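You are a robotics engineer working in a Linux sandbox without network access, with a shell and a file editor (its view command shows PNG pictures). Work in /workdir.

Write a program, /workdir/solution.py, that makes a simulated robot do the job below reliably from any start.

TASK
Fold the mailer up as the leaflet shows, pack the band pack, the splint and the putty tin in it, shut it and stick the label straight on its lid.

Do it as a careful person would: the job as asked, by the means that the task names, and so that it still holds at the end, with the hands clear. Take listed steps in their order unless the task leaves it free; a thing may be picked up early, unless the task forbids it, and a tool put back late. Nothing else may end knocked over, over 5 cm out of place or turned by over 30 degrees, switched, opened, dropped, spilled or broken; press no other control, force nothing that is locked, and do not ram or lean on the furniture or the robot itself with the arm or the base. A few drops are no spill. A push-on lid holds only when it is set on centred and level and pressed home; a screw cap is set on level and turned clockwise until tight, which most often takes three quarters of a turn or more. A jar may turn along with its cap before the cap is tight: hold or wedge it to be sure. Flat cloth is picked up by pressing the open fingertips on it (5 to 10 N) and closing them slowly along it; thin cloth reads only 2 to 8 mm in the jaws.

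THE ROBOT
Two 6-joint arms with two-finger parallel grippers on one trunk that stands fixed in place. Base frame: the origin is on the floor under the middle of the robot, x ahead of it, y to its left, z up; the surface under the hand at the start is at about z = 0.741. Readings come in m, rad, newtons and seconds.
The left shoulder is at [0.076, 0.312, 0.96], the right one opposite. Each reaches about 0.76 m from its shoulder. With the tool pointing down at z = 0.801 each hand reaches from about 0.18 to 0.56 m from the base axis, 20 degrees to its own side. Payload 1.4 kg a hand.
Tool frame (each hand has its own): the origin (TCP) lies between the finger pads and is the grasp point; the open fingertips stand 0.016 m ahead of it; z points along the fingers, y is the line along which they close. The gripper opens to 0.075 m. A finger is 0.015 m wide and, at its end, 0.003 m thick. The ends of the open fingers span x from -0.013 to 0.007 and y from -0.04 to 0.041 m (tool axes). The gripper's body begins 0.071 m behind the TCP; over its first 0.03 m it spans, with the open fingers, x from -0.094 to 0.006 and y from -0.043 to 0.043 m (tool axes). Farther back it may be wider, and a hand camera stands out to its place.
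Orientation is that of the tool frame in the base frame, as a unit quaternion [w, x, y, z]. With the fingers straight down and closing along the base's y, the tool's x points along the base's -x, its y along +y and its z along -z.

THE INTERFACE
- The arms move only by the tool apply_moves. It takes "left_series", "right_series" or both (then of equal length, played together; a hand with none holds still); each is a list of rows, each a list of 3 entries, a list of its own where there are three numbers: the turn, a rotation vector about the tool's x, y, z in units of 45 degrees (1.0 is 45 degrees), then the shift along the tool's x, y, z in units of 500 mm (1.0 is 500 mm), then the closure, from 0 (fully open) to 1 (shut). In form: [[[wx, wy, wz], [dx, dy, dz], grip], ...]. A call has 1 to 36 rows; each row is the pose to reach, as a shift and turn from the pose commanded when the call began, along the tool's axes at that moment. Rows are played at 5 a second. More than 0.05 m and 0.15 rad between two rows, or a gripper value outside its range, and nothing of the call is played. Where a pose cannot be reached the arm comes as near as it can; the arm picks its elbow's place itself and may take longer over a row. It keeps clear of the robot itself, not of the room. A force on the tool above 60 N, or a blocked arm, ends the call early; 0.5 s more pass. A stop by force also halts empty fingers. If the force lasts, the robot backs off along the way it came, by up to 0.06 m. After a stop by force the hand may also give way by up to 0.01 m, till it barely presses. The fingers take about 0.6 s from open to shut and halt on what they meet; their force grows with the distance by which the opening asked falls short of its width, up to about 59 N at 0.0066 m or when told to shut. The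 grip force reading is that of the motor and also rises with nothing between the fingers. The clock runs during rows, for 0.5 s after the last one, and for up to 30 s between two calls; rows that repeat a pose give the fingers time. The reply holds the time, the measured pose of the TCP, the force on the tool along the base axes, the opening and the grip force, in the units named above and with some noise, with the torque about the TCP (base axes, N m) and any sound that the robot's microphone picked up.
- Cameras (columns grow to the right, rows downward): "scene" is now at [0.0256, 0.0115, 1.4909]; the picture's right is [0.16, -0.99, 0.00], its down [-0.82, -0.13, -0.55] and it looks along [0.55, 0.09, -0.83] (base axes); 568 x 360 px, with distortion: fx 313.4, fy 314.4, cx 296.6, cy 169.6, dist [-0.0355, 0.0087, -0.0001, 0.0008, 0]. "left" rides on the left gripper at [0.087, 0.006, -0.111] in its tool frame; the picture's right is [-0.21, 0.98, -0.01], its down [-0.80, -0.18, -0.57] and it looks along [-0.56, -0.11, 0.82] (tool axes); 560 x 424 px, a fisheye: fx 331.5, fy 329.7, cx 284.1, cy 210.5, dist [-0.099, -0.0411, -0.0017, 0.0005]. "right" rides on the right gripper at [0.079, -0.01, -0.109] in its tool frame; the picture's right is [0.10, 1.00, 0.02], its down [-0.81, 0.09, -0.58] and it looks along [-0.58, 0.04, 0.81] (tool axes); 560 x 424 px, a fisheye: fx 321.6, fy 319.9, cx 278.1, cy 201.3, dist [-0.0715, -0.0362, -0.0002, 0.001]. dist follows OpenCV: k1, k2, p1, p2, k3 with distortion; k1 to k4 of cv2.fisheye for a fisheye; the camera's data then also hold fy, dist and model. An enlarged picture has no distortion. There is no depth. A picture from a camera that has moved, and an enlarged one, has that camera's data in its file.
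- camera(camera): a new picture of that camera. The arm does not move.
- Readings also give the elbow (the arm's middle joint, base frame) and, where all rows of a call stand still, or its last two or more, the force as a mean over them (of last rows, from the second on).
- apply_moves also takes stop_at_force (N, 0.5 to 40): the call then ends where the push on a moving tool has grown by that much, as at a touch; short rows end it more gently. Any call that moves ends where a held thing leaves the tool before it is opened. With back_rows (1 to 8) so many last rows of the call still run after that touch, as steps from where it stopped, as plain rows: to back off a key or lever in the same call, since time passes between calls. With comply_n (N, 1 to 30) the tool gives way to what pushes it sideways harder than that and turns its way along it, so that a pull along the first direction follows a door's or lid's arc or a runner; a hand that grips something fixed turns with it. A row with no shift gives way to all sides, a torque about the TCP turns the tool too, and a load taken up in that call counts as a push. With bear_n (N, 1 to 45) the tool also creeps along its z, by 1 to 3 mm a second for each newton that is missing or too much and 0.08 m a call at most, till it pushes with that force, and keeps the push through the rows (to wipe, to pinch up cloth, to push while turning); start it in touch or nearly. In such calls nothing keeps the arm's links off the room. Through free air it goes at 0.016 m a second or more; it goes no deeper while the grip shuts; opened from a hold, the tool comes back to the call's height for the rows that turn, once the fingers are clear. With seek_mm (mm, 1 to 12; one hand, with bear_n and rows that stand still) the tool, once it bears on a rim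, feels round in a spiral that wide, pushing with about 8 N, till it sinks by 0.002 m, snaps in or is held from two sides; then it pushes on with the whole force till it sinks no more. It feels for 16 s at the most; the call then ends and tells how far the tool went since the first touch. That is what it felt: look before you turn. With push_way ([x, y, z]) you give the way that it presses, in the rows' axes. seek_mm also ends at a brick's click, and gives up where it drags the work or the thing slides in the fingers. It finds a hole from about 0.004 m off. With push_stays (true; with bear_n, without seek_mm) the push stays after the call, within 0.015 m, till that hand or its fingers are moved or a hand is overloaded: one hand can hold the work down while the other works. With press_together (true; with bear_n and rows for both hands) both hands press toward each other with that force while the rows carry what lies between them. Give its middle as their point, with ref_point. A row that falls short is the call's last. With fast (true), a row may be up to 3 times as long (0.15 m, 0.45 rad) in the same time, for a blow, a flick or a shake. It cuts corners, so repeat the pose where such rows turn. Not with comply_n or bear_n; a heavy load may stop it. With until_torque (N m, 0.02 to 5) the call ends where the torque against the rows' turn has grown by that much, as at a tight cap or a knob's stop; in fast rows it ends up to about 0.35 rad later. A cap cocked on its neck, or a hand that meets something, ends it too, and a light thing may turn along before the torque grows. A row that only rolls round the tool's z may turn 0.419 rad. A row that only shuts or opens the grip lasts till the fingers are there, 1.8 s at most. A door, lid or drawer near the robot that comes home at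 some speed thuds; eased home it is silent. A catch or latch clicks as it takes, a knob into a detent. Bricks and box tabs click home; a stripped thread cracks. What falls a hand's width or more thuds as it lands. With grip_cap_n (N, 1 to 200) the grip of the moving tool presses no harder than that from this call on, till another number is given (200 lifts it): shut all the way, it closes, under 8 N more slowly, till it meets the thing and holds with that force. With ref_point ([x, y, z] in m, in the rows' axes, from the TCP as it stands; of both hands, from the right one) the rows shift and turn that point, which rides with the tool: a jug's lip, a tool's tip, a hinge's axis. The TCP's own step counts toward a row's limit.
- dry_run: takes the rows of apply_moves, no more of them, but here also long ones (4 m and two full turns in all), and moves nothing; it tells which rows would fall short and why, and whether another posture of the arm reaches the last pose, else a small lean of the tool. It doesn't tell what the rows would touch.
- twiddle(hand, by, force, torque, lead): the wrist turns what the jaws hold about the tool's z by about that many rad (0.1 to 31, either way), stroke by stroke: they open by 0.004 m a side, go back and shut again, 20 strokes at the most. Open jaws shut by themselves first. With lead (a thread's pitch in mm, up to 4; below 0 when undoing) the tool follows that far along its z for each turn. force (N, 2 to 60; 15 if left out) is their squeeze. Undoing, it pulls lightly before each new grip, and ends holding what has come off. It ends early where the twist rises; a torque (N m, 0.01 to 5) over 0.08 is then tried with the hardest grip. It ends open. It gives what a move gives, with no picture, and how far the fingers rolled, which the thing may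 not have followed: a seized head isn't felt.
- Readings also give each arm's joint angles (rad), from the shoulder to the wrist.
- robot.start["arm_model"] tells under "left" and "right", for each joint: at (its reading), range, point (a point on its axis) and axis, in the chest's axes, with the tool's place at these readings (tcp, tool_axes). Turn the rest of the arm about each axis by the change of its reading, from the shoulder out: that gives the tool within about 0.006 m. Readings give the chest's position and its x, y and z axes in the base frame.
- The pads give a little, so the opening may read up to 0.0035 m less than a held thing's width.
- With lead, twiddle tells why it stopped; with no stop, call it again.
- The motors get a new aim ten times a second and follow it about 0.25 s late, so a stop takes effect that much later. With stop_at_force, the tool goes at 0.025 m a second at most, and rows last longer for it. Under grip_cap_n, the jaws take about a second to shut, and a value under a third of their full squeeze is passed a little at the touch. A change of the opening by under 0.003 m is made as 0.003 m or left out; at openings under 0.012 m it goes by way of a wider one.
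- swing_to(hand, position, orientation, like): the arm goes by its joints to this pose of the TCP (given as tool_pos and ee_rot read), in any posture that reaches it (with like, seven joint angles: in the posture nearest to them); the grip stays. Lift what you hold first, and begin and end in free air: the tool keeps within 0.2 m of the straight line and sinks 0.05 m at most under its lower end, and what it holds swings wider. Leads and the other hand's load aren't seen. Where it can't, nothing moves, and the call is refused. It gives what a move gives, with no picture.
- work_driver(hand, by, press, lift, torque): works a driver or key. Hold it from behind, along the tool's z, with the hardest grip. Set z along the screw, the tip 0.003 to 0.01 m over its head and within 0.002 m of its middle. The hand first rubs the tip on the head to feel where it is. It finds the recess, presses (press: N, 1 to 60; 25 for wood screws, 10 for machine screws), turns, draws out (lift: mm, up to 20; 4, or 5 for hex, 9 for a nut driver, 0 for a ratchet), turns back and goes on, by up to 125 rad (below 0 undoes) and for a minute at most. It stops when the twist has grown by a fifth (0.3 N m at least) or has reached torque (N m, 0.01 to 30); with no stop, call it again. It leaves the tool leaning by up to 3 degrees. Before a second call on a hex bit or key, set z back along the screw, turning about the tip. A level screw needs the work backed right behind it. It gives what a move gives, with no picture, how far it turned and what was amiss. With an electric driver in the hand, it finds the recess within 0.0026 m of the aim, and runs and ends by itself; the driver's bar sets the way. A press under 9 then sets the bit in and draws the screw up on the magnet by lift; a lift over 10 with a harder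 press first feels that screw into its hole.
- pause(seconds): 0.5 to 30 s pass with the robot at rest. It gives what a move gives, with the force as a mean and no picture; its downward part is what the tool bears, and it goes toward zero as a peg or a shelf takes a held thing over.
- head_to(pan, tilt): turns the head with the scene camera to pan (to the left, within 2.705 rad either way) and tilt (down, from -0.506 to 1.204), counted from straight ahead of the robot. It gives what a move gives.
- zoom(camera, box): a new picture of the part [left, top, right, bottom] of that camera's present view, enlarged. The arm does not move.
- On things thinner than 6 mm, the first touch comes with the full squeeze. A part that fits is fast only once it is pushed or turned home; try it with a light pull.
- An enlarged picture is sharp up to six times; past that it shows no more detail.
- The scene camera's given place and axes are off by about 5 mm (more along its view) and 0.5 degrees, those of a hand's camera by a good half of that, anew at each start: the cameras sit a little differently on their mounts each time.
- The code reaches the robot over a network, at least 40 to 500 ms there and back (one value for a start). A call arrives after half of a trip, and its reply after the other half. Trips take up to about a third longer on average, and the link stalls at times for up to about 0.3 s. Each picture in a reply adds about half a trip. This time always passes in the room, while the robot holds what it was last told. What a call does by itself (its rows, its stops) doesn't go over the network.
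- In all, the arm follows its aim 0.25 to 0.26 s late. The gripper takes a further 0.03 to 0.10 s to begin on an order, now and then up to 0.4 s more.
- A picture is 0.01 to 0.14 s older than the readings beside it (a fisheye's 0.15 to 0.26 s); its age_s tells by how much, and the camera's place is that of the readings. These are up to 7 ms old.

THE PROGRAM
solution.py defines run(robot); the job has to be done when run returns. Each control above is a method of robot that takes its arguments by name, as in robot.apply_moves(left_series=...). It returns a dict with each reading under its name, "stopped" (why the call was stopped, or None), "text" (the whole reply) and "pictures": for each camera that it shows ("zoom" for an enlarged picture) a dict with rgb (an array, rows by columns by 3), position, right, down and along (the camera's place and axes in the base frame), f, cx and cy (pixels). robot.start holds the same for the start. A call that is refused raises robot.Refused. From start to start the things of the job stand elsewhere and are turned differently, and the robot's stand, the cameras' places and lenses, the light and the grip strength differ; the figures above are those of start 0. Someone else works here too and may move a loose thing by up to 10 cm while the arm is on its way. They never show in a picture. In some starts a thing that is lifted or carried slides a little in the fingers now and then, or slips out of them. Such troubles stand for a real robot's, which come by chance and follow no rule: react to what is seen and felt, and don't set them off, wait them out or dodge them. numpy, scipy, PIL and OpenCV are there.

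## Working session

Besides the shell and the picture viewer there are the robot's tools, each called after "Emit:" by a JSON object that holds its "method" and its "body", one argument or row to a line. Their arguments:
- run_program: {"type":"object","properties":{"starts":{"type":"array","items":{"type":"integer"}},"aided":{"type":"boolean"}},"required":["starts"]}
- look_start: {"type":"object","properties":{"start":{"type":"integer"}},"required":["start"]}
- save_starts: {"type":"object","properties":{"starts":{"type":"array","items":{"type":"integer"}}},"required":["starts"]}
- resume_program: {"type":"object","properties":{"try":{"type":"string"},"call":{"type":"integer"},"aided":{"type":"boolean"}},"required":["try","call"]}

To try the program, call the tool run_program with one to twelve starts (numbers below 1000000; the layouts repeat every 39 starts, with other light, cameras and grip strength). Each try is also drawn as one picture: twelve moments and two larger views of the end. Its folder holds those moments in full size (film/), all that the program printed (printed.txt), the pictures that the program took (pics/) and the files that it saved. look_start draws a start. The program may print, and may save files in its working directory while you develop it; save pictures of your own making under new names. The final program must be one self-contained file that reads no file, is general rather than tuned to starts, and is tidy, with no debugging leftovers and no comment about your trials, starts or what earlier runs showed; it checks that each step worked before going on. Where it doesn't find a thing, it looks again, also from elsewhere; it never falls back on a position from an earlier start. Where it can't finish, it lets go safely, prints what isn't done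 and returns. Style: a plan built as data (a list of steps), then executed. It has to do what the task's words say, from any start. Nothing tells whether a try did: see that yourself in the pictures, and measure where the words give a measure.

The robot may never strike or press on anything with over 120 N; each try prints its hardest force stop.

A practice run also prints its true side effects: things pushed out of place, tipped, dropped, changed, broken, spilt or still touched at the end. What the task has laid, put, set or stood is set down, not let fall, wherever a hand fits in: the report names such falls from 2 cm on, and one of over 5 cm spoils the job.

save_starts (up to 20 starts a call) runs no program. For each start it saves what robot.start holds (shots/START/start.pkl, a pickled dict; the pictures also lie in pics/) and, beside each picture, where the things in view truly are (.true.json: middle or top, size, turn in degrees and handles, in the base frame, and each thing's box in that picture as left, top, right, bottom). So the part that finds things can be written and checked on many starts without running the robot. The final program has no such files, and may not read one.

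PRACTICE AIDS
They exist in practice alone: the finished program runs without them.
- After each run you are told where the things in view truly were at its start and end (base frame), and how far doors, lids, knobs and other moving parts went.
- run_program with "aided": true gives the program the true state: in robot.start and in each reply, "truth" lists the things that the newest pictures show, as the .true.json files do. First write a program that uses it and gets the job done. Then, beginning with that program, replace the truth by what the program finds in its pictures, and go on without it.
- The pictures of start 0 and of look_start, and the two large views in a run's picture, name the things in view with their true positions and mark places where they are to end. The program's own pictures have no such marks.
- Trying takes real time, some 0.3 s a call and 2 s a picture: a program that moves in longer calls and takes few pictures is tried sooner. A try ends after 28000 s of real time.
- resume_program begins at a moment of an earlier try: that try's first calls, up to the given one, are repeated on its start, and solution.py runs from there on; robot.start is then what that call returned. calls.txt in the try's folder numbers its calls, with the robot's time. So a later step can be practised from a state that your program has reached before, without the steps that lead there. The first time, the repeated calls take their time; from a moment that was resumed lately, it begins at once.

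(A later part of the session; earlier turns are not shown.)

```bash
cd /workdir && W=200 sh l.sh 3 0.7 | grep -v plan
```

```text
[7s] held gap187 dq[0 15 9 29 -12 5] z[-3 5 -7]: r tip[10 -23 -9] F[2 -0 23] o0  M[450, 119, 736] -84 t0 | 
[15s] prise 7 want[-126 189 7]: l tip[-103 198 18] F[-5 6 -2] o36  M[448, 115, 736] -89 t0 | Lw=6
[19s] prise 14 want[-136 188 39]: l tip[-135 189 38] F[0 -1 1] o36  M[448, 115, 736] -89 t0 | Lw=9
[24s] entry 3 want[-138 183 4]: l tip[-143 184 4] F[-4 0 1] o0  M[448, 115, 736] -89 t0 | Lw=9
       M[448, 115, 736] -89 t0 | Lw=9
[26s] turn 1 want[-136 178 27]: l tip[-140 179 25] F[-0 -2 0] o0  M[448, 115, 736] -89 t0 | B=4 Lw=22
[27s] turn 2 want[-135 168 56]: l tip[-136 169 50] F[-3 7 -5] o0  M[448, 115, 736] -89 t0 | B=11 Lw=34 lid=5
[28s] turn 3 want[-125 146 77]: l tip[-122 145 88] F[3 -4 1] o0  M[448, 115, 736] -89 t0 | Lw=17 lid~5
[30s] turn 4 want[-113 119 91]: l tip[-110 117 93] F[-2 3 -1] o0  M[448, 115, 736] -89 t0 | Lw=17 lid~5
[32s] turn 5 want[-103 100 94]: l tip[-100 96 90] F[1 -3 0] o0  M[448, 115, 736] -89 t0 | Lw=17 lid~5
[33s] turn 6 want[-92 75 93]: l tip[-93 72 91] F[-0 3 -0] o0  M[448, 115, 736] -89 t0 | Lw=17 lid~5
[35s] turn 7 want[-81 53 86]: l tip[-81 50 81] F[-2 4 -2] o0  M[448, 115, 736] -89 t0 | Lw~17 lid~5
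[36s] turn 8 want[-79 33 82]: l tip[-80 29 79] F[-3 6 -3] o0  M[448, 115, 736] -89 t0 | Lw~17 lid~5
[37s] turn 9 want[-77 14 74]: l tip[-78 12 71] F[-3 5 -2] o0  M[448, 115, 736] -89 t0 | Lw~17 lid~5
[38s] turn 10 want[-76 -2 61]: l tip[-78 -2 59] F[-2 6 -2] o0  M[448, 115, 736] -89 t0 | Lw~17 lid~5
[40s] turn 11 want[-75 -15 45]: l tip[-77 -13 42] F[-1 1 0] o0  M[448, 115, 736] -89 t0 | Lw~17 lid~5
[40s] turn 12 want[-75 -15 45]: l tip[-75 -15 42] F[-0 1 -1] o0  M[448, 115, 736] -89 t0 | Lw~17 lid~5
[42s] turn 13 want[-75 -15 45]: l tip[-75 -15 44] F[-2 3 -2] o0  M[448, 115, 736] -89 t0 | Lw~17 lid~5
[50s] back 6 want[-92 75 93]: l tip[-90 68 93] F[-2 2 -1] o0  M[448, 115, 736] -89 t0 | Lw=17 lid~5
[52s] out: l tip[-160 83 129] F[2 -4 -0] o0  M[448, 115, 736] -89 t0 | Lw~17 lid~5
M[448, 115, 736] -89 t0 | Lw~17 lid~5
```

```bash
cd /workdir && python3 - <<'EOF'
s=open('src/work.py').read()
s=s.replace('''        for share in (1, 0.8, 0.6):
            pressed = pushing(hand, T, self.mailer[:3, :3] @ force * share)
''','''        force = self.mailer[:3, :3] @ force
        force *= min(1, 0.175 / gap(T, pushing(hand, T, force))[0])
        for share in (1, 0.8, 0.6):
            pressed = pushing(hand, T, force * share)
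''')
open('src/work.py','w').write(s)
s=open('exp/dev.py').read()
s=s.replace("        state(b,f'{tag} {n[0]} want","        if n[0] in shots or n[0]%every==0: state(b,f'{tag} {n[0]} want").replace("w=100,**k):","w=100,every=2,**k):")
open('exp/dev.py','w').write(s)
EOF
cat > exp/e12.py <<'EOF'
def run(robot):
    b=stored_bench(robot);rig=b.rig;h='left';s=-1;t=1
    ts=prising((s*92.2,190),s*EX,53.5,44);P=b.plan(h,ts);show(b,P[:1])
    b.hold('right',(45,175),ts,P,force=(-4,0,-22))
    b.travel(h,P[0],SCOOP);parts(b,h,ts,P,(7,),'prise');b.let_go('right');shot(b)
    sync(b)
    t2=back_turning(h,153);P2=b.plan(h,t2);show(b,P2[2:])
    b.hold('right',(5,-10),t2[:11],P2,force=(-1,1,-26),like=near(2,(-1,.9,-1),25))
    b.travel(h,P2[0]);parts(b,h,t2[:3],P2[:3],(),'entry')
    led(b,h,t2[3:],P2[3:],'turn',(2,6,10,13),(-30,40,60),100,repeats=2)
    rig.wait(5)
    parts(b,h,t2[:7:-1],P2[:7:-1],(),'back')
    rig.move({h:[b.arms[h].at@pose(None,[0,0,-0.08])]});state(b,'out',h)
    b.let_go('right');log(tstr(shot(b)))
EOF
sh f.sh e12 | tail -1
```

```text
 cpu 0.2916982173919678
```

Emit:
{"method": "run_program", "body": {
  "starts": [12],
  "aided": true
}}

```text
start 12: the program ran to its end; ended at 63 s after 33 calls; force stops 0; side effects: none; picture: runs/030_start12/film.png
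truly, at the start (base frame, m): mailer middle [0.45, 0.119, 0.736], turned -84.0 degrees; band pack middle [0.473, -0.23, 0.743], turned -16.0 degrees; mailer inside top [0.454, 0.119, 0.737], turned -84.0 degrees; splint middle [0.573, 0.466, 0.744], turned 74.0 degrees; putty tin middle [0.482, 0.424, 0.743], turned 27.0 degrees; label middle [0.66, -0.149, 0.809], turned -109.0 degrees; mailer right front ear middle [0.372, -0.017, 0.736], turned to -0.0 degrees (shut 90.0, open 0.0); mailer right wall top middle [0.468, -0.05, 0.736], turned to 0.0 degrees (shut 90.0, open 0.0); mailer right inner wall middle [0.472, -0.084, 0.736], turned to 0.0 degrees (shut 90.0, open 0.0); mailer right outer wall middle [0.464, -0.015, 0.736], turned to 0.0 degrees (shut 90.0, open 0.0); mailer front wall middle [0.358, 0.109, 0.736], turned to 0.0 degrees (shut 90.0, open 0.0); mailer right back ear middle [0.555, 0.002, 0.736], turned to 0.0 degrees (shut 90.0, open 0.0); mailer back wall middle [0.543, 0.129, 0.736], turned to -0.0 degrees (shut 90.0, open 0.0); mailer left front ear middle [0.346, 0.236, 0.736], turned to -0.0 degrees (shut 90.0, open 0.0); mailer left inner wall middle [0.429, 0.322, 0.736], turned to 0.0 degrees (shut 90.0, open 0.0); mailer right lid wing middle [0.647, 0.024, 0.736], turned to 0.0 degrees (shut 90.0, open 0.0)
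truly, at the end (base frame, m): mailer middle [0.449, 0.118, 0.736], turned -84.0 degrees; band pack middle [0.473, -0.23, 0.743], turned -16.0 degrees; mailer inside top [0.452, 0.118, 0.737], turned -84.0 degrees; splint middle [0.573, 0.466, 0.744], turned 74.0 degrees; putty tin middle [0.482, 0.424, 0.743], turned 27.0 degrees; label middle [0.66, -0.149, 0.809], turned -109.0 degrees; mailer front wall middle [0.356, 0.109, 0.736], turned to 0.0 degrees (shut 90.0, open 0.0); mailer right outer wall middle [0.462, -0.016, 0.736], turned to 0.0 degrees (shut 90.0, open 0.0); mailer back wall middle [0.541, 0.127, 0.736], turned to 0.2 degrees (shut 90.0, open 0.0); mailer right front ear middle [0.37, -0.018, 0.736], turned to 0.0 degrees (shut 90.0, open 0.0); mailer left back ear middle [0.527, 0.254, 0.736], turned to 0.0 degrees (shut 90.0, open 0.0); mailer left lid wing middle [0.622, 0.247, 0.748], turned to 32.7 degrees (shut 90.0, open 0.0); mailer right wall top middle [0.465, -0.051, 0.736], turned to -0.0 degrees (shut 90.0, open 0.0); mailer left outer wall middle [0.435, 0.252, 0.736], turned to 0.2 degrees (shut 90.0, open 0.0); mailer left wall top middle [0.432, 0.287, 0.736], turned to -0.0 degrees (shut 90.0, open 0.0); mailer left front ear middle [0.345, 0.236, 0.736], turned to 0.0 degrees (shut 90.0, open 0.0)
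truly, parts that move: mailer right front ear turns from 90 (shut) to 0 (open) degrees: -0 at the start, -0 to -0 on the way, 0 at the end; mailer right wall top turns from 90 (shut) to 0 (open) degrees: 0 at the start, 0 to 0 on the way, -0 at the end; mailer right inner wall turns from 90 (shut) to 0 (open) degrees: 0 at the start, 0 to 0 on the way, -0 at the end; mailer right outer wall turns from 90 (shut) to 0 (open) degrees: 0 at the start, 0 to 0 on the way, 0 at the end; mailer front wall turns from 90 (shut) to 0 (open) degrees: 0 at the start, 0 to 0 on the way, 0 at the end; mailer right back ear turns from 90 (shut) to 0 (open) degrees: 0 at the start, 0 to 0 on the way, 0 at the end; mailer back wall turns from 90 (shut) to 0 (open) degrees: -0 at the start, -0 to 10.9 on the way, 0.2 at the end; mailer left front ear turns from 90 (shut) to 0 (open) degrees: -0 at the start, -0 to -0 on the way, 0 at the end
```

```bash
cd /workdir && W=200 sh l.sh 3 0.7 | grep -v plan
```

```text
[8s] held gap168 dq[1 12 7 23 -5 3] z[-4 4 -7]: r tip[42 166 -5] F[3 0 15] o0  M[450, 119, 736] -84 t0 | 
[16s] prise 7 want[-126 189 7]: l tip[-122 189 10] F[-8 -7 0] o37  M[450, 119, 736] -84 t0 | 
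[21s] prise 14 want[-136 188 39]: l tip[-137 189 40] F[1 -2 0] o36  M[450, 119, 736] -84 t0 | Lw=13
[29s] held gap162 dq[0 14 7 26 -9 4] z[-3 5 -7]: r tip[10 -20 -4] F[0 1 20] o0  M[449, 118, 736] -84 t0 | Lw=13
[33s] entry 3 want[-118 192 4]: l tip[-135 197 4] F[-5 3 0] o0  M[449, 118, 736] -84 t0 | Lw=17
[36s] turn 2 want[-116 177 56]: l tip[-121 180 55] F[-3 6 -3] o0  M[449, 118, 736] -84 t0 | B=11 Lw=44 lid=7
[39s] turn 4 want[-99 126 91]: l tip[-94 122 90] F[-1 5 -2] o0  M[449, 118, 736] -84 t0 | Lw=33
[42s] turn 6 want[-81 80 93]: l tip[-83 77 94] F[-1 7 -1] o0  M[449, 118, 736] -84 t0 | Lw=33
[45s] turn 8 want[-72 37 82]: l tip[-73 35 78] F[-1 2 -1] o0  M[449, 118, 736] -84 t0 | Lw~33
[47s] turn 10 want[-72 2 61]: l tip[-74 3 58] F[-1 1 -1] o0  M[449, 118, 736] -84 t0 | Lw~33
[50s] turn 12 want[-72 -11 45]: l tip[-73 -11 43] F[-1 2 -1] o0  M[449, 118, 736] -84 t0 | Lw~33
[50s] turn 13 want[-72 -11 45]: l tip[-73 -11 44] F[0 1 -1] o0  M[449, 118, 736] -84 t0 | Lw~33
[59s] back 6 want[-81 80 93]: l tip[-79 72 94] F[2 -5 -0] o0  M[449, 118, 736] -84 t0 | Lw=33
[61s] out: l tip[-148 94 133] F[2 -5 1] o0  M[449, 118, 736] -84 t0 | Lw=33
M[449, 118, 736] -84 t0 | Lw=33
```

```bash
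cd /workdir && python3 - <<'EOF'
s=open('src/fold.py').read()
s=s[:s.index('def back_turning')]+'''def shovel_turns(way, spread=(-20, -10, 0, 10, 20), slopes=(27, 33)):
    """Orientations in which the lower finger is a flat wedge that points along a level way."""
    return np.array([axes(heading * math.cos(slope * DEG) - EZ * math.sin(slope * DEG), side * np.cross(heading, EZ))
                     for heading in rot(np.outer(spread, EZ) * DEG) @ unit(way) for slope in slopes for side in (1, -1)])


def lid_shovelling(hand, top=66):
    """Stops that slide the lower of the open fingers under a wing, up to its crease, and lift the lid by it."""
    s = SIDE[hand]
    more = dict(closure=0, without=("lid", f"{hand} wing"), speed=0.05)
    flat = shovel_turns((-s, 0.2, 0))
    stops = [touch((s * x, 192, z), EZ, near(2, (-s, 0, 0), 50), -EZ, flat, force=-s * push * EX, **more)
             for x, z, push in ((162, 22, 0), (158, 1, 0), (120, 1, 0), (100, 1, 3))]
    for angle in np.linspace(0, top, 7)[1:]:
        angles = {"back": angle, "lid": 0.4 * angle}
        place = folded(angles)["lid"]
        like = both(near(2, (-s, 0.2, -0.3), 30), near(1, place[:3, 2], 55, True))
        stops.append(touch(apply(place, np.array([s * 99, 192, 0]) * MM) / MM, None, like, -place[:3, 2],
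                           angles=angles, force=wall_push("back", angle, 125) - s * EX, **more))
    return stops


def back_turning(hand, start, over):
    """Stops that bring shut fingers under the raised lid's root from its side and push the back wall over."""
    s = SIDE[hand]
    brushed = ("lid", f"{hand} wing")
    stops = [touch((s * x, 144, 3), EZ, near(2, (-s, 0.1, -0.4), 22), without=brushed, speed=0.06)
             for x in (175, 130, 74)]
    for angle in np.linspace(start + 12, over, 10):
        stops.append(behind("lid", s * 74, 144, {"back": angle}, near(2, (-s, 0, -0.5), 40),
                            force=wall_push("back", angle, 82), without=brushed))
    return stops
'''
open('src/fold.py','w').write(s)
EOF
cat > exp/e12.py <<'EOF'
def run(robot):
    b=stored_bench(robot);rig=b.rig;h='left';s=-1;t=1
    ts=prising((s*92.2,190),s*EX,53.5,56);P=b.plan(h,ts);show(b,P[:1])
    b.hold('right',(45,175),ts,P,force=(-4,0,-22))
    b.travel(h,P[0],SCOOP);parts(b,h,ts,P,(12,),'prise');b.let_go('right');shot(b)
    sync(b)
    ts=lid_shovelling(h);P=b.plan(h,ts);show(b,P[3:])
    t2=back_turning(h,22,153);P2=b.plan(h,t2);show(b,P2[2:])
    b.hold('right',(5,-10),t2[:11],np.vstack([P,P2]),force=(-1,1,-26),like=near(2,(-1,.9,-1),25))
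    b.travel(h,P[0],0);parts(b,h,ts[:4],P[:4],(),'entry')
    led(b,h,ts[4:],P[4:],'lift',(2,6),(-30,100,60),100,most=0.015);rig.wait(3)
    parts(b,h,ts[:4:-1],P[:4:-1],(),'back')
    rig.move({h:[b.arms[h].at@pose(None,[0,0,-0.08])]});state(b,'out',h)
    if FAKE: TRUE_ANGLES['back']=22
    sync(b);t2=back_turning(h,b.angles['back'],153);P2=b.plan(h,t2)
    b.travel(h,P2[0]);parts(b,h,t2[:3],P2[:3],(),'entry')
    led(b,h,t2[3:],P2[3:],'turn',(2,6,12),(-30,40,60),100,repeats=2)
    rig.wait(5)
    parts(b,h,t2[:6:-1],P2[:6:-1],(),'back')
    rig.move({h:[b.arms[h].at@pose(None,[0,0,-0.08])]});state(b,'out',h)
    b.let_go('right');log(tstr(shot(b)))
EOF
sh f.sh e12
```

```text
   plan z+2+3-8 x+0-8-3;
   plan z+6+4-5 x+5-8+0; z+7+4-4 x+4-8-2; z+8+2-4 x+0-8-4; z+8+2-4 x-1-7-6; z+8+2-4 x-2-5-7; z+8+2-4 x-3-3-8; z+8+2-4 x-3-3-8;
   plan z+7+2-5 x-1-8-4; z+8+2-4 x+0-8-4; z+9+2-2 x+2-9-2; z+8+2-4 x+3-8+2; z+7+0-5 x+1-9+2; z+7+0-5 x+1-9+2; z+7+0-5 x+1-9+2; z+7+0-5 x+1-9+2; z+7+0-5 x+1-9+2; z+7+0-5 x+1-9+2; z+7+0-5 x+1-9+2;
 cpu 0.4454503059387207
```

Emit:
{"method": "run_program", "body": {
  "starts": [12],
  "aided": true
}}

```text
start 12: the program crashed; ended at 53 s after 22 calls; force stops 0; side effects: kit box is still touched; picture: runs/031_start12/film.png
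truly, at the start (base frame, m): mailer middle [0.45, 0.119, 0.736], turned -84.0 degrees; band pack middle [0.473, -0.23, 0.743], turned -16.0 degrees; mailer inside top [0.454, 0.119, 0.737], turned -84.0 degrees; splint middle [0.573, 0.466, 0.744], turned 74.0 degrees; putty tin middle [0.482, 0.424, 0.743], turned 27.0 degrees; label middle [0.66, -0.149, 0.809], turned -109.0 degrees; mailer right front ear middle [0.372, -0.017, 0.736], turned to -0.0 degrees (shut 90.0, open 0.0); mailer right wall top middle [0.468, -0.05, 0.736], turned to 0.0 degrees (shut 90.0, open 0.0); mailer right inner wall middle [0.472, -0.084, 0.736], turned to 0.0 degrees (shut 90.0, open 0.0); mailer right outer wall middle [0.464, -0.015, 0.736], turned to 0.0 degrees (shut 90.0, open 0.0); mailer front wall middle [0.358, 0.109, 0.736], turned to 0.0 degrees (shut 90.0, open 0.0); mailer right back ear middle [0.555, 0.002, 0.736], turned to 0.0 degrees (shut 90.0, open 0.0); mailer back wall middle [0.543, 0.129, 0.736], turned to -0.0 degrees (shut 90.0, open 0.0); mailer left front ear middle [0.346, 0.236, 0.736], turned to -0.0 degrees (shut 90.0, open 0.0); mailer left inner wall middle [0.429, 0.322, 0.736], turned to 0.0 degrees (shut 90.0, open 0.0); mailer right lid wing middle [0.647, 0.024, 0.736], turned to 0.0 degrees (shut 90.0, open 0.0)
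truly, at the end (base frame, m): mailer middle [0.451, 0.113, 0.736], turned -92.0 degrees; band pack middle [0.473, -0.23, 0.743], turned -16.0 degrees; mailer inside top [0.455, 0.113, 0.737], turned -92.0 degrees; splint middle [0.573, 0.466, 0.744], turned 74.0 degrees; putty tin middle [0.482, 0.424, 0.743], turned 27.0 degrees; label middle [0.66, -0.149, 0.809], turned -109.0 degrees; mailer front wall middle [0.358, 0.117, 0.736], turned to 0.0 degrees (shut 90.0, open 0.0); mailer back wall middle [0.544, 0.11, 0.736], turned to 0.0 degrees (shut 90.0, open 0.0); mailer right outer wall middle [0.446, -0.022, 0.736], turned to 0.0 degrees (shut 90.0, open 0.0); mailer right front ear middle [0.355, -0.011, 0.736], turned to 0.1 degrees (shut 90.0, open 0.0); mailer left back ear middle [0.547, 0.237, 0.736], turned to 0.0 degrees (shut 90.0, open 0.0); mailer left outer wall middle [0.456, 0.248, 0.736], turned to 0.1 degrees (shut 90.0, open 0.0); mailer left front ear middle [0.364, 0.244, 0.736], turned to 0.1 degrees (shut 90.0, open 0.0); mailer right wall top middle [0.445, -0.056, 0.736], turned to -0.0 degrees (shut 90.0, open 0.0); mailer left lid wing middle [0.64, 0.222, 0.736], turned to -0.0 degrees (shut 90.0, open 0.0); mailer right back ear middle [0.538, -0.017, 0.736], turned to 0.0 degrees (shut 90.0, open 0.0)
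truly, parts that move: mailer right front ear turns from 90 (shut) to 0 (open) degrees: -0 at the start, -0 to 0.1 on the way, 0.1 at the end; mailer right wall top turns from 90 (shut) to 0 (open) degrees: 0 at the start, 0 to 0 on the way, -0 at the end; mailer right inner wall turns from 90 (shut) to 0 (open) degrees: 0 at the start, 0 to 0 on the way, -0 at the end; mailer right outer wall turns from 90 (shut) to 0 (open) degrees: 0 at the start, 0 to 0 on the way, 0 at the end; mailer front wall turns from 90 (shut) to 0 (open) degrees: 0 at the start, 0 to 0 on the way, 0 at the end; mailer right back ear turns from 90 (shut) to 0 (open) degrees: 0 at the start, 0 to 0 on the way, 0 at the end; mailer back wall turns from 90 (shut) to 0 (open) degrees: -0 at the start, -0 to -0 on the way, 0 at the end; mailer left front ear turns from 90 (shut) to 0 (open) degrees: -0 at the start, -0 to 0.1 on the way, 0.1 at the end
Traceback (most recent call last):
  File "solution.py", line 996, in run
    sync(b);t2=back_turning(h,b.angles['back'],153);P2=b.plan(h,t2)
                                                       ~~~~~~^^^^^^
  File "solution.py", line 730, in plan
    return plan_stroke(self.mailer, stops, rooms)[0]
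           ~~~~~~~~~~~^^^^^^^^^^^^^^^^^^^^^^^^^^^
  File "solution.py", line 540, in plan_stroke
    raise Trouble(f"the {room.hand} hand has {lack} at stop {len(trail)} of its stroke")
<run_path>.Trouble: the left hand has no room at stop 0 of its stroke
```

```bash
cd /workdir && W=200 sh l.sh 3 0.7 | grep -v plan
```

```text
[8s] held gap168 dq[1 11 8 22 -5 4] z[-4 4 -7]: r tip[41 166 -5] F[3 0 15] o0  M[450, 119, 736] -84 t0 | 
[19s] prise 12 want[-103 189 51]: l tip[-54 173 44] F[2 6 -1] o36  M[450, 119, 736] -84 t0 | 
[21s] prise 14 want[-129 188 51]: l tip[-130 188 50] F[1 3 -0] o36  M[450, 119, 736] -84 t0 | 
[28s] held gap163 dq[-0 12 6 30 -10 6] z[-4 6 -6]: r tip[7 -21 -6] F[1 -2 20] o0  M[449, 118, 736] -84 t0 | 
[34s] entry 4 want[-82 203 35]: l tip[-86 210 40] F[-2 6 -2] o75  M[451, 113, 736] -92 t0 | 
[37s] lift 2 want[-81 163 89]: l tip[-78 161 93] F[1 -5 1] o75  M[451, 113, 736] -92 t0 | 
[40s] lift 4 want[-83 110 122]: l tip[-83 107 119] F[2 -4 0] o75  M[451, 113, 736] -92 t0 | 
[43s] lift 6 want[-85 51 136]: l tip[-86 48 135] F[-0 4 -1] o75  M[451, 113, 736] -92 t0 | 
[51s] back 5 want[-81 163 89]: l tip[-74 161 96] F[1 -4 1] o75  M[451, 113, 736] -92 t0 | 
[53s] out: l tip[-144 143 126] F[3 -7 1] o75  M[451, 113, 736] -92 t0 | 
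```

```bash
cd /workdir && cat > exp/e14.py <<'EOF'
def run(robot):
    b=stored_bench(robot);rig=b.rig;h='left';s=-1
    hinge=np.array([s*92.2,190,0.]);out=s*EX;crease=np.cross(out,EZ);radius=53.5
    def mk(lean,down,push):
        def stop(angle, reach, push=0.0, up=0.0, height=0.0, speed=0.08):
            upright = rot(-crease * lean * DEG)
            return touch(hinge + rot(crease * angle * DEG) @ out * reach + EZ * height, EZ,
                     both(near(1, upright @ out, 8, True), near(2, -upright @ EZ, 40)), out, closure=SCOOP,
                     force=up * EZ - push * rot(crease * 0.6 * angle * DEG) @ out, without=FLAPS, speed=speed)
        be=radius+6.5
        return [stop(0,be,height=14),stop(0,be),stop(0,be,0,-3),stop(0,be,0,-down),stop(0,radius-2,down,-down),stop(0,radius-1,push,-down-1),stop(0,radius-1,push,0,speed=.02),stop(9,radius,push,1.5,speed=.012),stop(0,radius,push,0),stop(0,be)]
    first=True
    for lean in (12,22,35,50):
      for down in (1,3):
        for push in (6,10):
            ts=mk(lean,down,push);shot(b);sync(b);P=b.plan(h,ts)
            if first: b.hold('right',(45,178),ts,P,force=(-4,0,-22));first=False
            b.travel(h,P[0],SCOOP);o=f'lean{lean} down{down} push{push} z{(inverse(b.mailer)@P[0])[:3,2]*9} was{TRUE_ANGLES.get("left wing",0):.0f}'
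            for a,c in ((1,3),(3,5),(5,6),(6,7),(7,8)):
                b.stroke(h,ts[a:c],P[a:c]);e=-b.mailer[:3,:3].T@b.short_of(h,P[c-1])*1000;o+=' | %.0f %.0f %.1f w%.0f'%(*e,TRUE_ANGLES.get('left wing',0))
            log(o);b.stroke(h,ts[8:]+ts[:1],[*P[8:],P[0]])
EOF
sh f.sh e14
```

```text
 cpu 0.640892505645752
```

Emit:
{"method": "run_program", "body": {
  "starts": [12],
  "aided": true
}}

```text
start 12: the program ran to its end; ended at 191 s after 130 calls; force stops 0; side effects: kit box lid is still touched; picture: runs/032_start12/film.png
truly, at the start (base frame, m): mailer middle [0.45, 0.119, 0.736], turned -84.0 degrees; band pack middle [0.473, -0.23, 0.743], turned -16.0 degrees; mailer inside top [0.454, 0.119, 0.737], turned -84.0 degrees; splint middle [0.573, 0.466, 0.744], turned 74.0 degrees; putty tin middle [0.482, 0.424, 0.743], turned 27.0 degrees; label middle [0.66, -0.149, 0.809], turned -109.0 degrees; mailer right front ear middle [0.372, -0.017, 0.736], turned to -0.0 degrees (shut 90.0, open 0.0); mailer right wall top middle [0.468, -0.05, 0.736], turned to 0.0 degrees (shut 90.0, open 0.0); mailer right inner wall middle [0.472, -0.084, 0.736], turned to 0.0 degrees (shut 90.0, open 0.0); mailer right outer wall middle [0.464, -0.015, 0.736], turned to 0.0 degrees (shut 90.0, open 0.0); mailer front wall middle [0.358, 0.109, 0.736], turned to 0.0 degrees (shut 90.0, open 0.0); mailer right back ear middle [0.555, 0.002, 0.736], turned to 0.0 degrees (shut 90.0, open 0.0); mailer back wall middle [0.543, 0.129, 0.736], turned to -0.0 degrees (shut 90.0, open 0.0); mailer left front ear middle [0.346, 0.236, 0.736], turned to -0.0 degrees (shut 90.0, open 0.0); mailer left inner wall middle [0.429, 0.322, 0.736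], turned to 0.0 degrees (shut 90.0, open 0.0); mailer right lid wing middle [0.647, 0.024, 0.736], turned to 0.0 degrees (shut 90.0, open 0.0)
truly, at the end (base frame, m): mailer middle [0.451, 0.119, 0.736], turned -84.0 degrees; band pack middle [0.473, -0.23, 0.743], turned -16.0 degrees; mailer inside top [0.455, 0.119, 0.737], turned -84.0 degrees; splint middle [0.573, 0.466, 0.744], turned 74.0 degrees; putty tin middle [0.482, 0.424, 0.743], turned 27.0 degrees; label middle [0.66, -0.149, 0.809], turned -109.0 degrees; mailer left lid wing middle [0.624, 0.252, 0.736], turned to 0.0 degrees (shut 90.0, open 0.0); mailer lid middle [0.634, 0.137, 0.736], turned to 0.0 degrees (shut 90.0, open 0.0); mailer right lid wing middle [0.647, 0.023, 0.736], turned to 0.1 degrees (shut 90.0, open 0.0); mailer back wall middle [0.543, 0.128, 0.736], turned to -0.0 degrees (shut 90.0, open 0.0); mailer left back ear middle [0.529, 0.255, 0.736], turned to 0.0 degrees (shut 90.0, open 0.0); mailer right back ear middle [0.555, 0.001, 0.736], turned to 0.0 degrees (shut 90.0, open 0.0); mailer tuck flap middle [0.722, 0.146, 0.736], turned to 0.0 degrees (shut 90.0, open 0.0); mailer left outer wall middle [0.437, 0.253, 0.736], turned to -0.0 degrees (shut 90.0, open 0.0); mailer left wall top middle [0.434, 0.288, 0.736], turned to -0.0 degrees (shut 90.0, open 0.0); mailer right outer wall middle [0.464, -0.016, 0.736], turned to 0.0 degrees (shut 90.0, open 0.0)
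truly, parts that move: mailer right front ear turns from 90 (shut) to 0 (open) degrees: -0 at the start, -0 to -0 on the way, -0 at the end; mailer right wall top turns from 90 (shut) to 0 (open) degrees: 0 at the start, 0 to 0 on the way, 0 at the end; mailer right inner wall turns from 90 (shut) to 0 (open) degrees: 0 at the start, 0 to 0 on the way, 0 at the end; mailer right outer wall turns from 90 (shut) to 0 (open) degrees: 0 at the start, 0 to 0 on the way, 0 at the end; mailer front wall turns from 90 (shut) to 0 (open) degrees: 0 at the start, 0 to 0 on the way, 0 at the end; mailer right back ear turns from 90 (shut) to 0 (open) degrees: 0 at the start, 0 to 0 on the way, 0 at the end; mailer back wall turns from 90 (shut) to 0 (open) degrees: -0 at the start, -0 to -0 on the way, -0 at the end; mailer left front ear turns from 90 (shut) to 0 (open) degrees: -0 at the start, -0 to -0 on the way, -0 at the end
```

```bash
cd /workdir && W=200 sh l.sh 3 0.7 | grep -v plan
```

```text
[9s] held gap168 dq[2 12 8 23 -4 4] z[-5 4 -7]: r tip[42 170 -5] F[4 -1 14] o0  M[450, 119, 736] -84 t0 | 
lean12 down1 push6 z[2 3 -8] was0 | 1 -2 0.6 w0 | -1 -1 2.1 w0 | 2 -1 1.6 w-0 | 2 -1 4.1 w1 | 3 -0 3.6 w9
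lean12 down1 push10 z[2 3 -8] was0 | -2 -3 0.7 w0 | -1 -1 2.7 w-0 | 5 -2 2.3 w0 | 4 -1 3.4 w0 | 6 -2 4.2 w9
lean12 down3 push6 z[2 3 -8] was1 | -3 -4 0.4 w1 | -7 -5 1.2 w1 | -4 -5 1.7 w1 | 3 -4 3.0 w1 | 3 -4 -0.6 w5
lean12 down3 push10 z[2 3 -8] was1 | -3 -1 1.2 w1 | -4 -2 1.3 w1 | 4 -3 2.0 w1 | 5 -2 3.1 w1 | 6 -3 1.3 w7
lean22 down1 push6 z[4 4 -7] was1 | 0 -2 0.1 w1 | -2 -1 2.2 w1 | 1 -2 1.5 w1 | 2 -1 3.4 w1 | 2 -1 0.3 w7
lean22 down1 push10 z[4 4 -7] was1 | -2 -0 0.8 w1 | -2 -0 2.6 w1 | 4 -1 3.0 w1 | 4 -0 3.4 w1 | 4 -1 -0.1 w6
lean22 down3 push6 z[4 4 -7] was1 | -0 -0 0.7 w1 | -3 -1 1.6 w1 | -1 -1 1.5 w1 | 2 -1 2.7 w0 | 3 -1 -0.7 w6
lean22 down3 push10 z[4 4 -7] was0 | -1 0 0.5 w0 | -1 -1 1.5 w0 | 3 -2 1.4 w0 | 4 -1 3.1 w0 | 4 -1 0.6 w7
lean35 down1 push6 z[4 4 -6] was0 | -0 -2 0.4 w0 | -4 -2 2.2 w0 | -0 -3 2.3 w0 | -0 -1 3.0 w0 | 38 -8 11.5 w0
lean35 down1 push10 z[4 4 -6] was0 | -2 1 0.7 w0 | -4 0 2.1 w0 | 1 -1 2.2 w0 | 2 2 4.1 w0 | 63 -18 15.4 w0
lean35 down3 push6 z[4 4 -6] was0 | -2 1 1.2 w0 | -5 -1 1.4 w0 | -2 -2 1.5 w0 | -0 1 3.6 w0 | 37 -7 12.6 w0
lean35 down3 push10 z[4 4 -6] was0 | -2 -0 0.2 w0 | -7 -1 1.8 w0 | 2 -4 2.0 w-0 | 2 -0 4.0 w0 | 65 -20 14.8 w0
lean50 down1 push6 z[6 4 -5] was0 | -0 -1 1.3 w0 | -3 -1 2.8 w0 | 0 -1 2.0 w0 | 0 2 5.5 w2 | 1 2 3.9 w8
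lean50 down1 push10 z[6 4 -5] was0 | -1 1 0.4 w0 | -3 2 2.2 w0 | 2 -0 2.5 w0 | 2 1 3.6 w0 | 3 1 5.2 w10
lean50 down3 push6 z[6 4 -5] was0 | -0 1 0.2 w0 | -4 -1 1.7 w0 | -0 -1 1.8 w0 | 0 -1 3.5 w0 | 1 -0 4.3 w9
lean50 down3 push10 z[6 4 -5] was0 | 0 1 0.7 w0 | -2 1 2.5 w0 | 1 -1 2.4 w0 | 2 1 5.0 w1 | 4 1 6.1 w11
```

```bash
cd /workdir && python3 - <<'EOF'
s=open('src/fold.py').read()
old=s[s.index("def prising"):s.index("def scooping")]
new='''def prising(hinge, out, radius, top=50):
    """Stops that raise a flat flap: a finger lands beside its edge, pushes on it and takes it up by friction."""
    hinge, crease = np.array([*hinge, 0.0]), np.cross(out, EZ)
    upright = rot(-crease * 17 * DEG)

    def lower_corner_leads(turns):
        """Otherwise the fingertip's edge is a ramp that rides over the card."""
        edge = turns[:, :, 0] * np.sign(turns[:, 2:, 0])
        return np.where((edge[:, 2] > 0.06) & (edge @ out > 0.12), 0, np.inf)

    like = both(near(1, upright @ out, 22, True), near(2, -upright @ EZ, 40), lower_corner_leads,
                lambda turns: np.where(turns[:, 2, 1] * (turns[:, :, 1] @ out) < -0.17, 0, np.inf))

    def stop(angle, reach, push=0.0, up=0.0, height=0.0, speed=0.08):
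        return touch(hinge + rot(crease * angle * DEG) @ out * reach + EZ * height, EZ, like, out, closure=SCOOP,
                     force=up * EZ - push * rot(crease * 0.6 * angle * DEG) @ out, without=FLAPS, speed=speed)

    radius += 2
    beside = radius + 6.5
    return ([stop(0, beside, height=18), stop(0, beside), stop(0, beside, 0, -3), stop(0, beside, 0, -1.5),
             stop(0, radius - 3, 1.5, -1.5), stop(0, radius - 1, 8.5, -2.5), stop(0, radius - 1, 8.5, 0, speed=0.02)]
            + [stop(a, radius, 8.5, min(1.5, a / 5), speed=0.008 + a / 2500) for a in np.linspace(0, top, 6)[1:]]
            + [stop(top - 10, radius + 2), stop(top - 20, radius + 14)])


'''
s=s.replace(old,new).replace("(100, 1, 3))]","(101, 1, 1.5))]")
open('src/fold.py','w').write(s)
EOF
sh f.sh e12 | sed -n '1p;$p'
```

```text
   plan z+2+5-7 x+3-8-4;
 cpu 0.44333338737487793
```

Emit:
{"method": "run_program", "body": {
  "starts": [12],
  "aided": true
}}

```text
start 12: the program ran to its end; ended at 86 s after 44 calls; force stops 0; side effects: none; picture: runs/033_start12/film.png
truly, at the start (base frame, m): mailer middle [0.45, 0.119, 0.736], turned -84.0 degrees; band pack middle [0.473, -0.23, 0.743], turned -16.0 degrees; mailer inside top [0.454, 0.119, 0.737], turned -84.0 degrees; splint middle [0.573, 0.466, 0.744], turned 74.0 degrees; putty tin middle [0.482, 0.424, 0.743], turned 27.0 degrees; label middle [0.66, -0.149, 0.809], turned -109.0 degrees; mailer right front ear middle [0.372, -0.017, 0.736], turned to -0.0 degrees (shut 90.0, open 0.0); mailer right wall top middle [0.468, -0.05, 0.736], turned to 0.0 degrees (shut 90.0, open 0.0); mailer right inner wall middle [0.472, -0.084, 0.736], turned to 0.0 degrees (shut 90.0, open 0.0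); mailer right outer wall middle [0.464, -0.015, 0.736], turned to 0.0 degrees (shut 90.0, open 0.0); mailer front wall middle [0.358, 0.109, 0.736], turned to 0.0 degrees (shut 90.0, open 0.0); mailer right back ear middle [0.555, 0.002, 0.736], turned to 0.0 degrees (shut 90.0, open 0.0); mailer back wall middle [0.543, 0.129, 0.736], turned to -0.0 degrees (shut 90.0, open 0.0); mailer left front ear middle [0.346, 0.236, 0.736], turned to -0.0 degrees (shut 90.0, open 0.0); mailer left inner wall middle [0.429, 0.322, 0.736], turned to 0.0 degrees (shut 90.0, open 0.0); mailer right lid wing middle [0.647, 0.024, 0.736], turned to 0.0 degrees (shut 90.0, open 0.0)
truly, at the end (base frame, m): mailer middle [0.449, 0.112, 0.736], turned -88.0 degrees; band pack middle [0.473, -0.23, 0.743], turned -16.0 degrees; mailer inside top [0.453, 0.112, 0.737], turned -88.0 degrees; splint middle [0.573, 0.466, 0.744], turned 74.0 degrees; putty tin middle [0.482, 0.424, 0.743], turned 27.0 degrees; label middle [0.66, -0.149, 0.809], turned -109.0 degrees; mailer left lid wing middle [0.543, 0.23, 0.853], turned to 20.4 degrees (shut 90.0, open 0.0); mailer front wall middle [0.357, 0.108, 0.736], turned to 0.0 degrees (shut 90.0, open 0.0); mailer back wall middle [0.516, 0.115, 0.767], turned to 80.4 degrees (shut 90.0, open 0.0); mailer left back ear middle [0.516, 0.241, 0.764], turned to -12.0 degrees (shut 90.0, open 0.0); mailer right outer wall middle [0.455, -0.023, 0.736], turned to 0.0 degrees (shut 90.0, open 0.0); mailer right front ear middle [0.363, -0.02, 0.736], turned to 0.0 degrees (shut 90.0, open 0.0); mailer left wall top middle [0.442, 0.281, 0.736], turned to 0.0 degrees (shut 90.0, open 0.0); mailer right back ear middle [0.527, -0.012, 0.764],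 turned to -12.0 degrees (shut 90.0, open 0.0); mailer left outer wall middle [0.444, 0.247, 0.736], turned to 0.0 degrees (shut 90.0, open 0.0); mailer lid middle [0.554, 0.116, 0.848], turned to -23.5 degrees (shut 90.0, open 0.0)
truly, parts that move: mailer right front ear turns from 90 (shut) to 0 (open) degrees: -0 at the start, -0 to -0 on the way, 0 at the end; mailer right wall top turns from 90 (shut) to 0 (open) degrees: 0 at the start, 0 to 0 on the way, -0 at the end; mailer right inner wall turns from 90 (shut) to 0 (open) degrees: 0 at the start, 0 to 0 on the way, -0 at the end; mailer right outer wall turns from 90 (shut) to 0 (open) degrees: 0 at the start, 0 to 0.1 on the way, 0 at the end; mailer front wall turns from 90 (shut) to 0 (open) degrees: 0 at the start, 0 to 0 on the way, 0 at the end; mailer right back ear turns from 90 (shut) to 0 (open) degrees: 0 at the start, -12 to 0 on the way, -12 at the end; mailer back wall turns from 90 (shut) to 0 (open) degrees: -0 at the start, -0 to 145.7 on the way, 80.4 at the end; mailer left front ear turns from 90 (shut) to 0 (open) degrees: -0 at the start, -0 to -0 on the way, 0 at the end
```

```bash
cd /workdir && W=200 sh l.sh 3 0.7 | grep -v plan
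```

```text
[8s] held gap168 dq[1 12 7 23 -5 3] z[-4 4 -7]: r tip[42 166 -5] F[3 0 15] o0  M[450, 119, 736] -84 t0 | 
[19s] prise 12 want[-105 193 57]: l tip[-60 173 50] F[0 -7 0] o36  M[450, 119, 736] -84 t0 | Lw=14
[20s] prise 14 want[-131 193 52]: l tip[-131 192 50] F[1 3 -0] o36  M[450, 119, 736] -84 t0 | Lw=14
[28s] held gap163 dq[-1 12 6 30 -10 6] z[-4 6 -6]: r tip[7 -21 -5] F[0 0 18] o0  M[449, 119, 736] -84 t0 | Lw=14
[33s] entry 4 want[-83 203 35]: l tip[-85 204 36] F[-1 -1 -0] o75  M[449, 118, 736] -84 t0 | Lw=31
[36s] lift 2 want[-81 163 89]: l tip[-78 159 85] F[1 -5 -2] o75  M[449, 118, 736] -84 t0 | B=21 Lw=27 lid=7
[40s] lift 4 want[-83 110 122]: l tip[-84 107 119] F[2 -4 -3] o75  M[449, 118, 736] -84 t0 | B=47 Lw=27 lid=8
[43s] lift 6 want[-85 51 136]: l tip[-87 54 137] F[-2 5 -3] o75  M[449, 118, 736] -84 t0 | B=73 Lw=23 lid=7
[51s] back 5 want[-81 163 89]: l tip[-75 160 96] F[1 -3 1] o75  M[449, 118, 736] -84 t0 | B=34 Lw=16
[53s] out: l tip[-147 144 127] F[1 -2 0] o75  M[449, 118, 736] -84 t0 | B=34 Lw=16
[57s] entry 3 want[-74 144 7]: l tip[-87 148 7] F[-3 -0 2] o0  M[449, 118, 736] -84 t0 | B=26 Lw=34
[60s] turn 2 want[-74 124 60]: l tip[-76 123 54] F[-3 5 -5] o0  M[451, 116, 736] -86 t0 | B=54 Lw=35
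[63s] turn 4 want[-74 85 82]: l tip[-82 102 81] F[-6 12 -4] o0  M[452, 114, 736] -88 t0 | B=74 Lw=36 lid=-9
[66s] turn 6 want[-74 49 84]: l tip[-87 70 82] F[-9 11 -3] o0  M[452, 114, 736] -88 t0 | B=95 Lw=39 lid=-22
[68s] turn 8 want[-74 16 70]: l tip[-89 38 69] F[-11 10 2] o0  M[452, 114, 736] -88 t0 | B=127 Lw=40 lid=-54
   >> [71s]  the right forearm leant on something, up to 11 N
[71s] turn 10 want[-74 -9 44]: l tip[-86 18 47] F[-9 7 8] o0  M[452, 113, 736] -88 t0 | B=143 Lbe=-16 Lw=25 Rbe~-3 lid=-16
[73s] turn 12 want[-74 -9 44]: l tip[-86 17 45] F[-6 7 6] o0  M[452, 113, 736] -88 t0 | B=146 Lbe=-25 Lw=22 Rbe~-3 lid=-19
   >> [82s]  the right forearm leant on something, up to 8 N
[82s] back 6 want[-74 67 85]: l tip[-75 59 84] F[-0 -3 0] o0  M[451, 113, 736] -88 t0 | B=108 Lbe=-12 Lw=20 Rbe=-12 lid=-20
[84s] out: l tip[-140 61 133] F[-0 2 -0] o0  M[451, 113, 736] -88 t0 | B=86 Lbe=-12 Lw=20 Rbe=-12 lid~-20
M[449, 112, 736] -88 t0 | B=80 Lbe=-12 Lw=20 Rbe=-12 lid=-24
```

View /workdir/tmp/m.jpg

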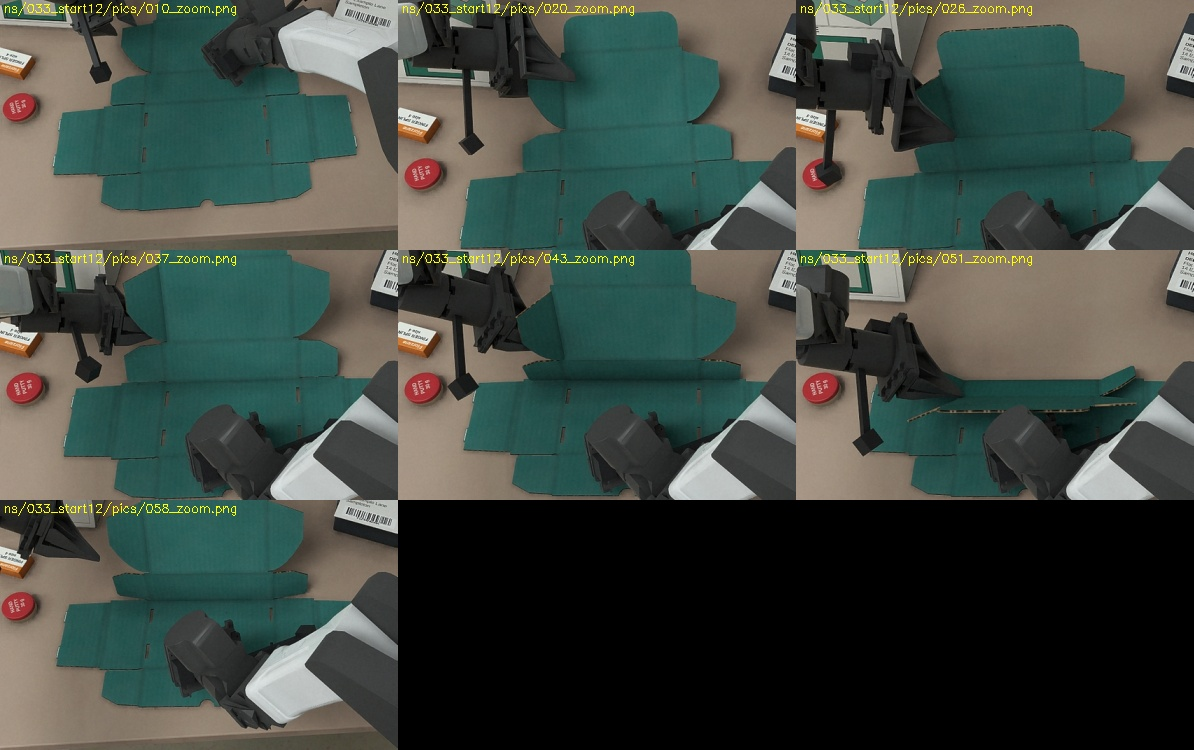

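```bash
cd /workdir && python3 - <<'EOF'
s=open('src/work.py').read()
old=s[s.index("    def led_stroke("):s.index("    def tip(self")]
new='''    def led_stroke(self, hand, stops, poses, most=5, repeats=0):
        """A stroke stop by stop, pushing harder or softer (by so many newtons at most) as the fingertips lag."""
        for stop, T in list(zip(stops, poses)) + [(stops[-1], poses[-1])] * repeats:
            force = self.mailer[:3, :3] @ stop.force
            self.rig.move({hand: [(pushing(hand, T, force + self.extra * unit(force)), stop.closure)]}, stop.speed)
            self.extra = np.clip(self.extra + 160 * self.short_of(hand, T) @ unit(force), -np.linalg.norm(force), most)

'''
s=s.replace(old,new).replace("        self.things = {}\n","        self.things = {}\n        self.extra = 0.0\n",1)
s=s.replace("    def stroke(self, hand, stops, poses, spin=0.5):\n","    def stroke(self, hand, stops, poses, spin=0.5):\n        self.extra = 0.0\n")
open('src/work.py','w').write(s)
s=open('src/fold.py').read()
s=s[:s.index('def lid_shovelling')]+'''def back_turning(hand, over):
    """Stops that slide the lower of the open fingers under a wing, up to its crease, and turn lid and wall over."""
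    s = SIDE[hand]
    more = dict(closure=0, without=("lid", f"{hand} wing"))
    flat = shovel_turns((-s, 0.2, 0))
    stops = [touch((s * x, 192, z), EZ, near(2, (-s, 0, 0), 50), -EZ, flat, force=-s * push * EX, speed=0.05, **more)
             for x, z, push in ((162, 22, 0), (158, 1, 0), (120, 1, 0), (101, 1, 1.5))]
    for angle in (10, 22, 36, 52, 70, 88, 102, 114, 126, 138, over):
        angles = {"back": angle, "lid": 5 + angle / 20}
        place = folded(angles)["lid"]
        across = rot(EX * min(angle, 100) * DEG) @ EZ
        like = both(near(2, (-s, 0.1, -0.4), 36), near(1, across, 50, True))
        stops.append(touch(apply(place, np.array([s * 98, 192, 0]) * MM) / MM, -place[:3, 2], like, -across,
                           angles=angles, force=wall_push("back", angle, 125), **more))
    return stops
'''
open('src/fold.py','w').write(s)
EOF
cat > exp/e12.py <<'EOF'
def run(robot):
    b=stored_bench(robot);rig=b.rig;h='left';s=-1;t=1
    ts=prising((s*92.2,190),s*EX,53.5,46);P=b.plan(h,ts);show(b,P[:1])
    b.hold('right',(45,175),ts,P,force=(-4,0,-22))
    b.travel(h,P[0],SCOOP);parts(b,h,ts,P,(12,),'prise');b.let_go('right');shot(b)
    sync(b)
    ts=back_turning(h,150);P=b.plan(h,ts);show(b,P[3:])
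    b.hold('right',(5,-10),ts[:12],P[:12],force=(-1,1,-26),like=near(2,(-1,.6,-.8),25))
    b.travel(h,P[0],0);parts(b,h,ts[:4],P[:4],(),'entry')
    led(b,h,ts[4:12],P[4:12],'lift',(8,),(-30,50,60),100,most=2)
    b.let_go('right',0.02);b.angles.update(ts[11].angles);b.travel('right',b.mailer@pose(None,[.2,-.05,.02])@inverse(b.mailer)@b.arms['right'].aim);state(b,'free',h)
    led(b,h,ts[12:],P[12:],'over',(1,3,5),(-30,20,60),100,most=3,repeats=2)
    rig.wait(30);state(b,'dwell',h)
    parts(b,h,ts[:7:-1],P[:7:-1],(),'back')
    rig.move({h:[b.arms[h].at@pose(None,[0,0,-0.08])]});state(b,'out',h);log(tstr(shot(b)))
EOF
sh f.sh e12
```

```text
   plan z+2+5-7 x+3-8-4;
   plan z+6+4-5 x+5-8+0; z+7+4-4 x+4-8-2; z+8+2-4 x+0-8-4; z+8+2-4 x-1-7-6; z+8+2-4 x-2-5-7; z+8+0-4 x-3-4-7; z+8+0-4 x-4-2-8; z+8+0-4 x-4+0-8; z+8+0-4 x-4+0-8; z+8+0-4 x-4+0-8; z+8+0-4 x-4+0-8; z+8+0-4 x-4+0-8;
 cpu 0.21454191207885742
```

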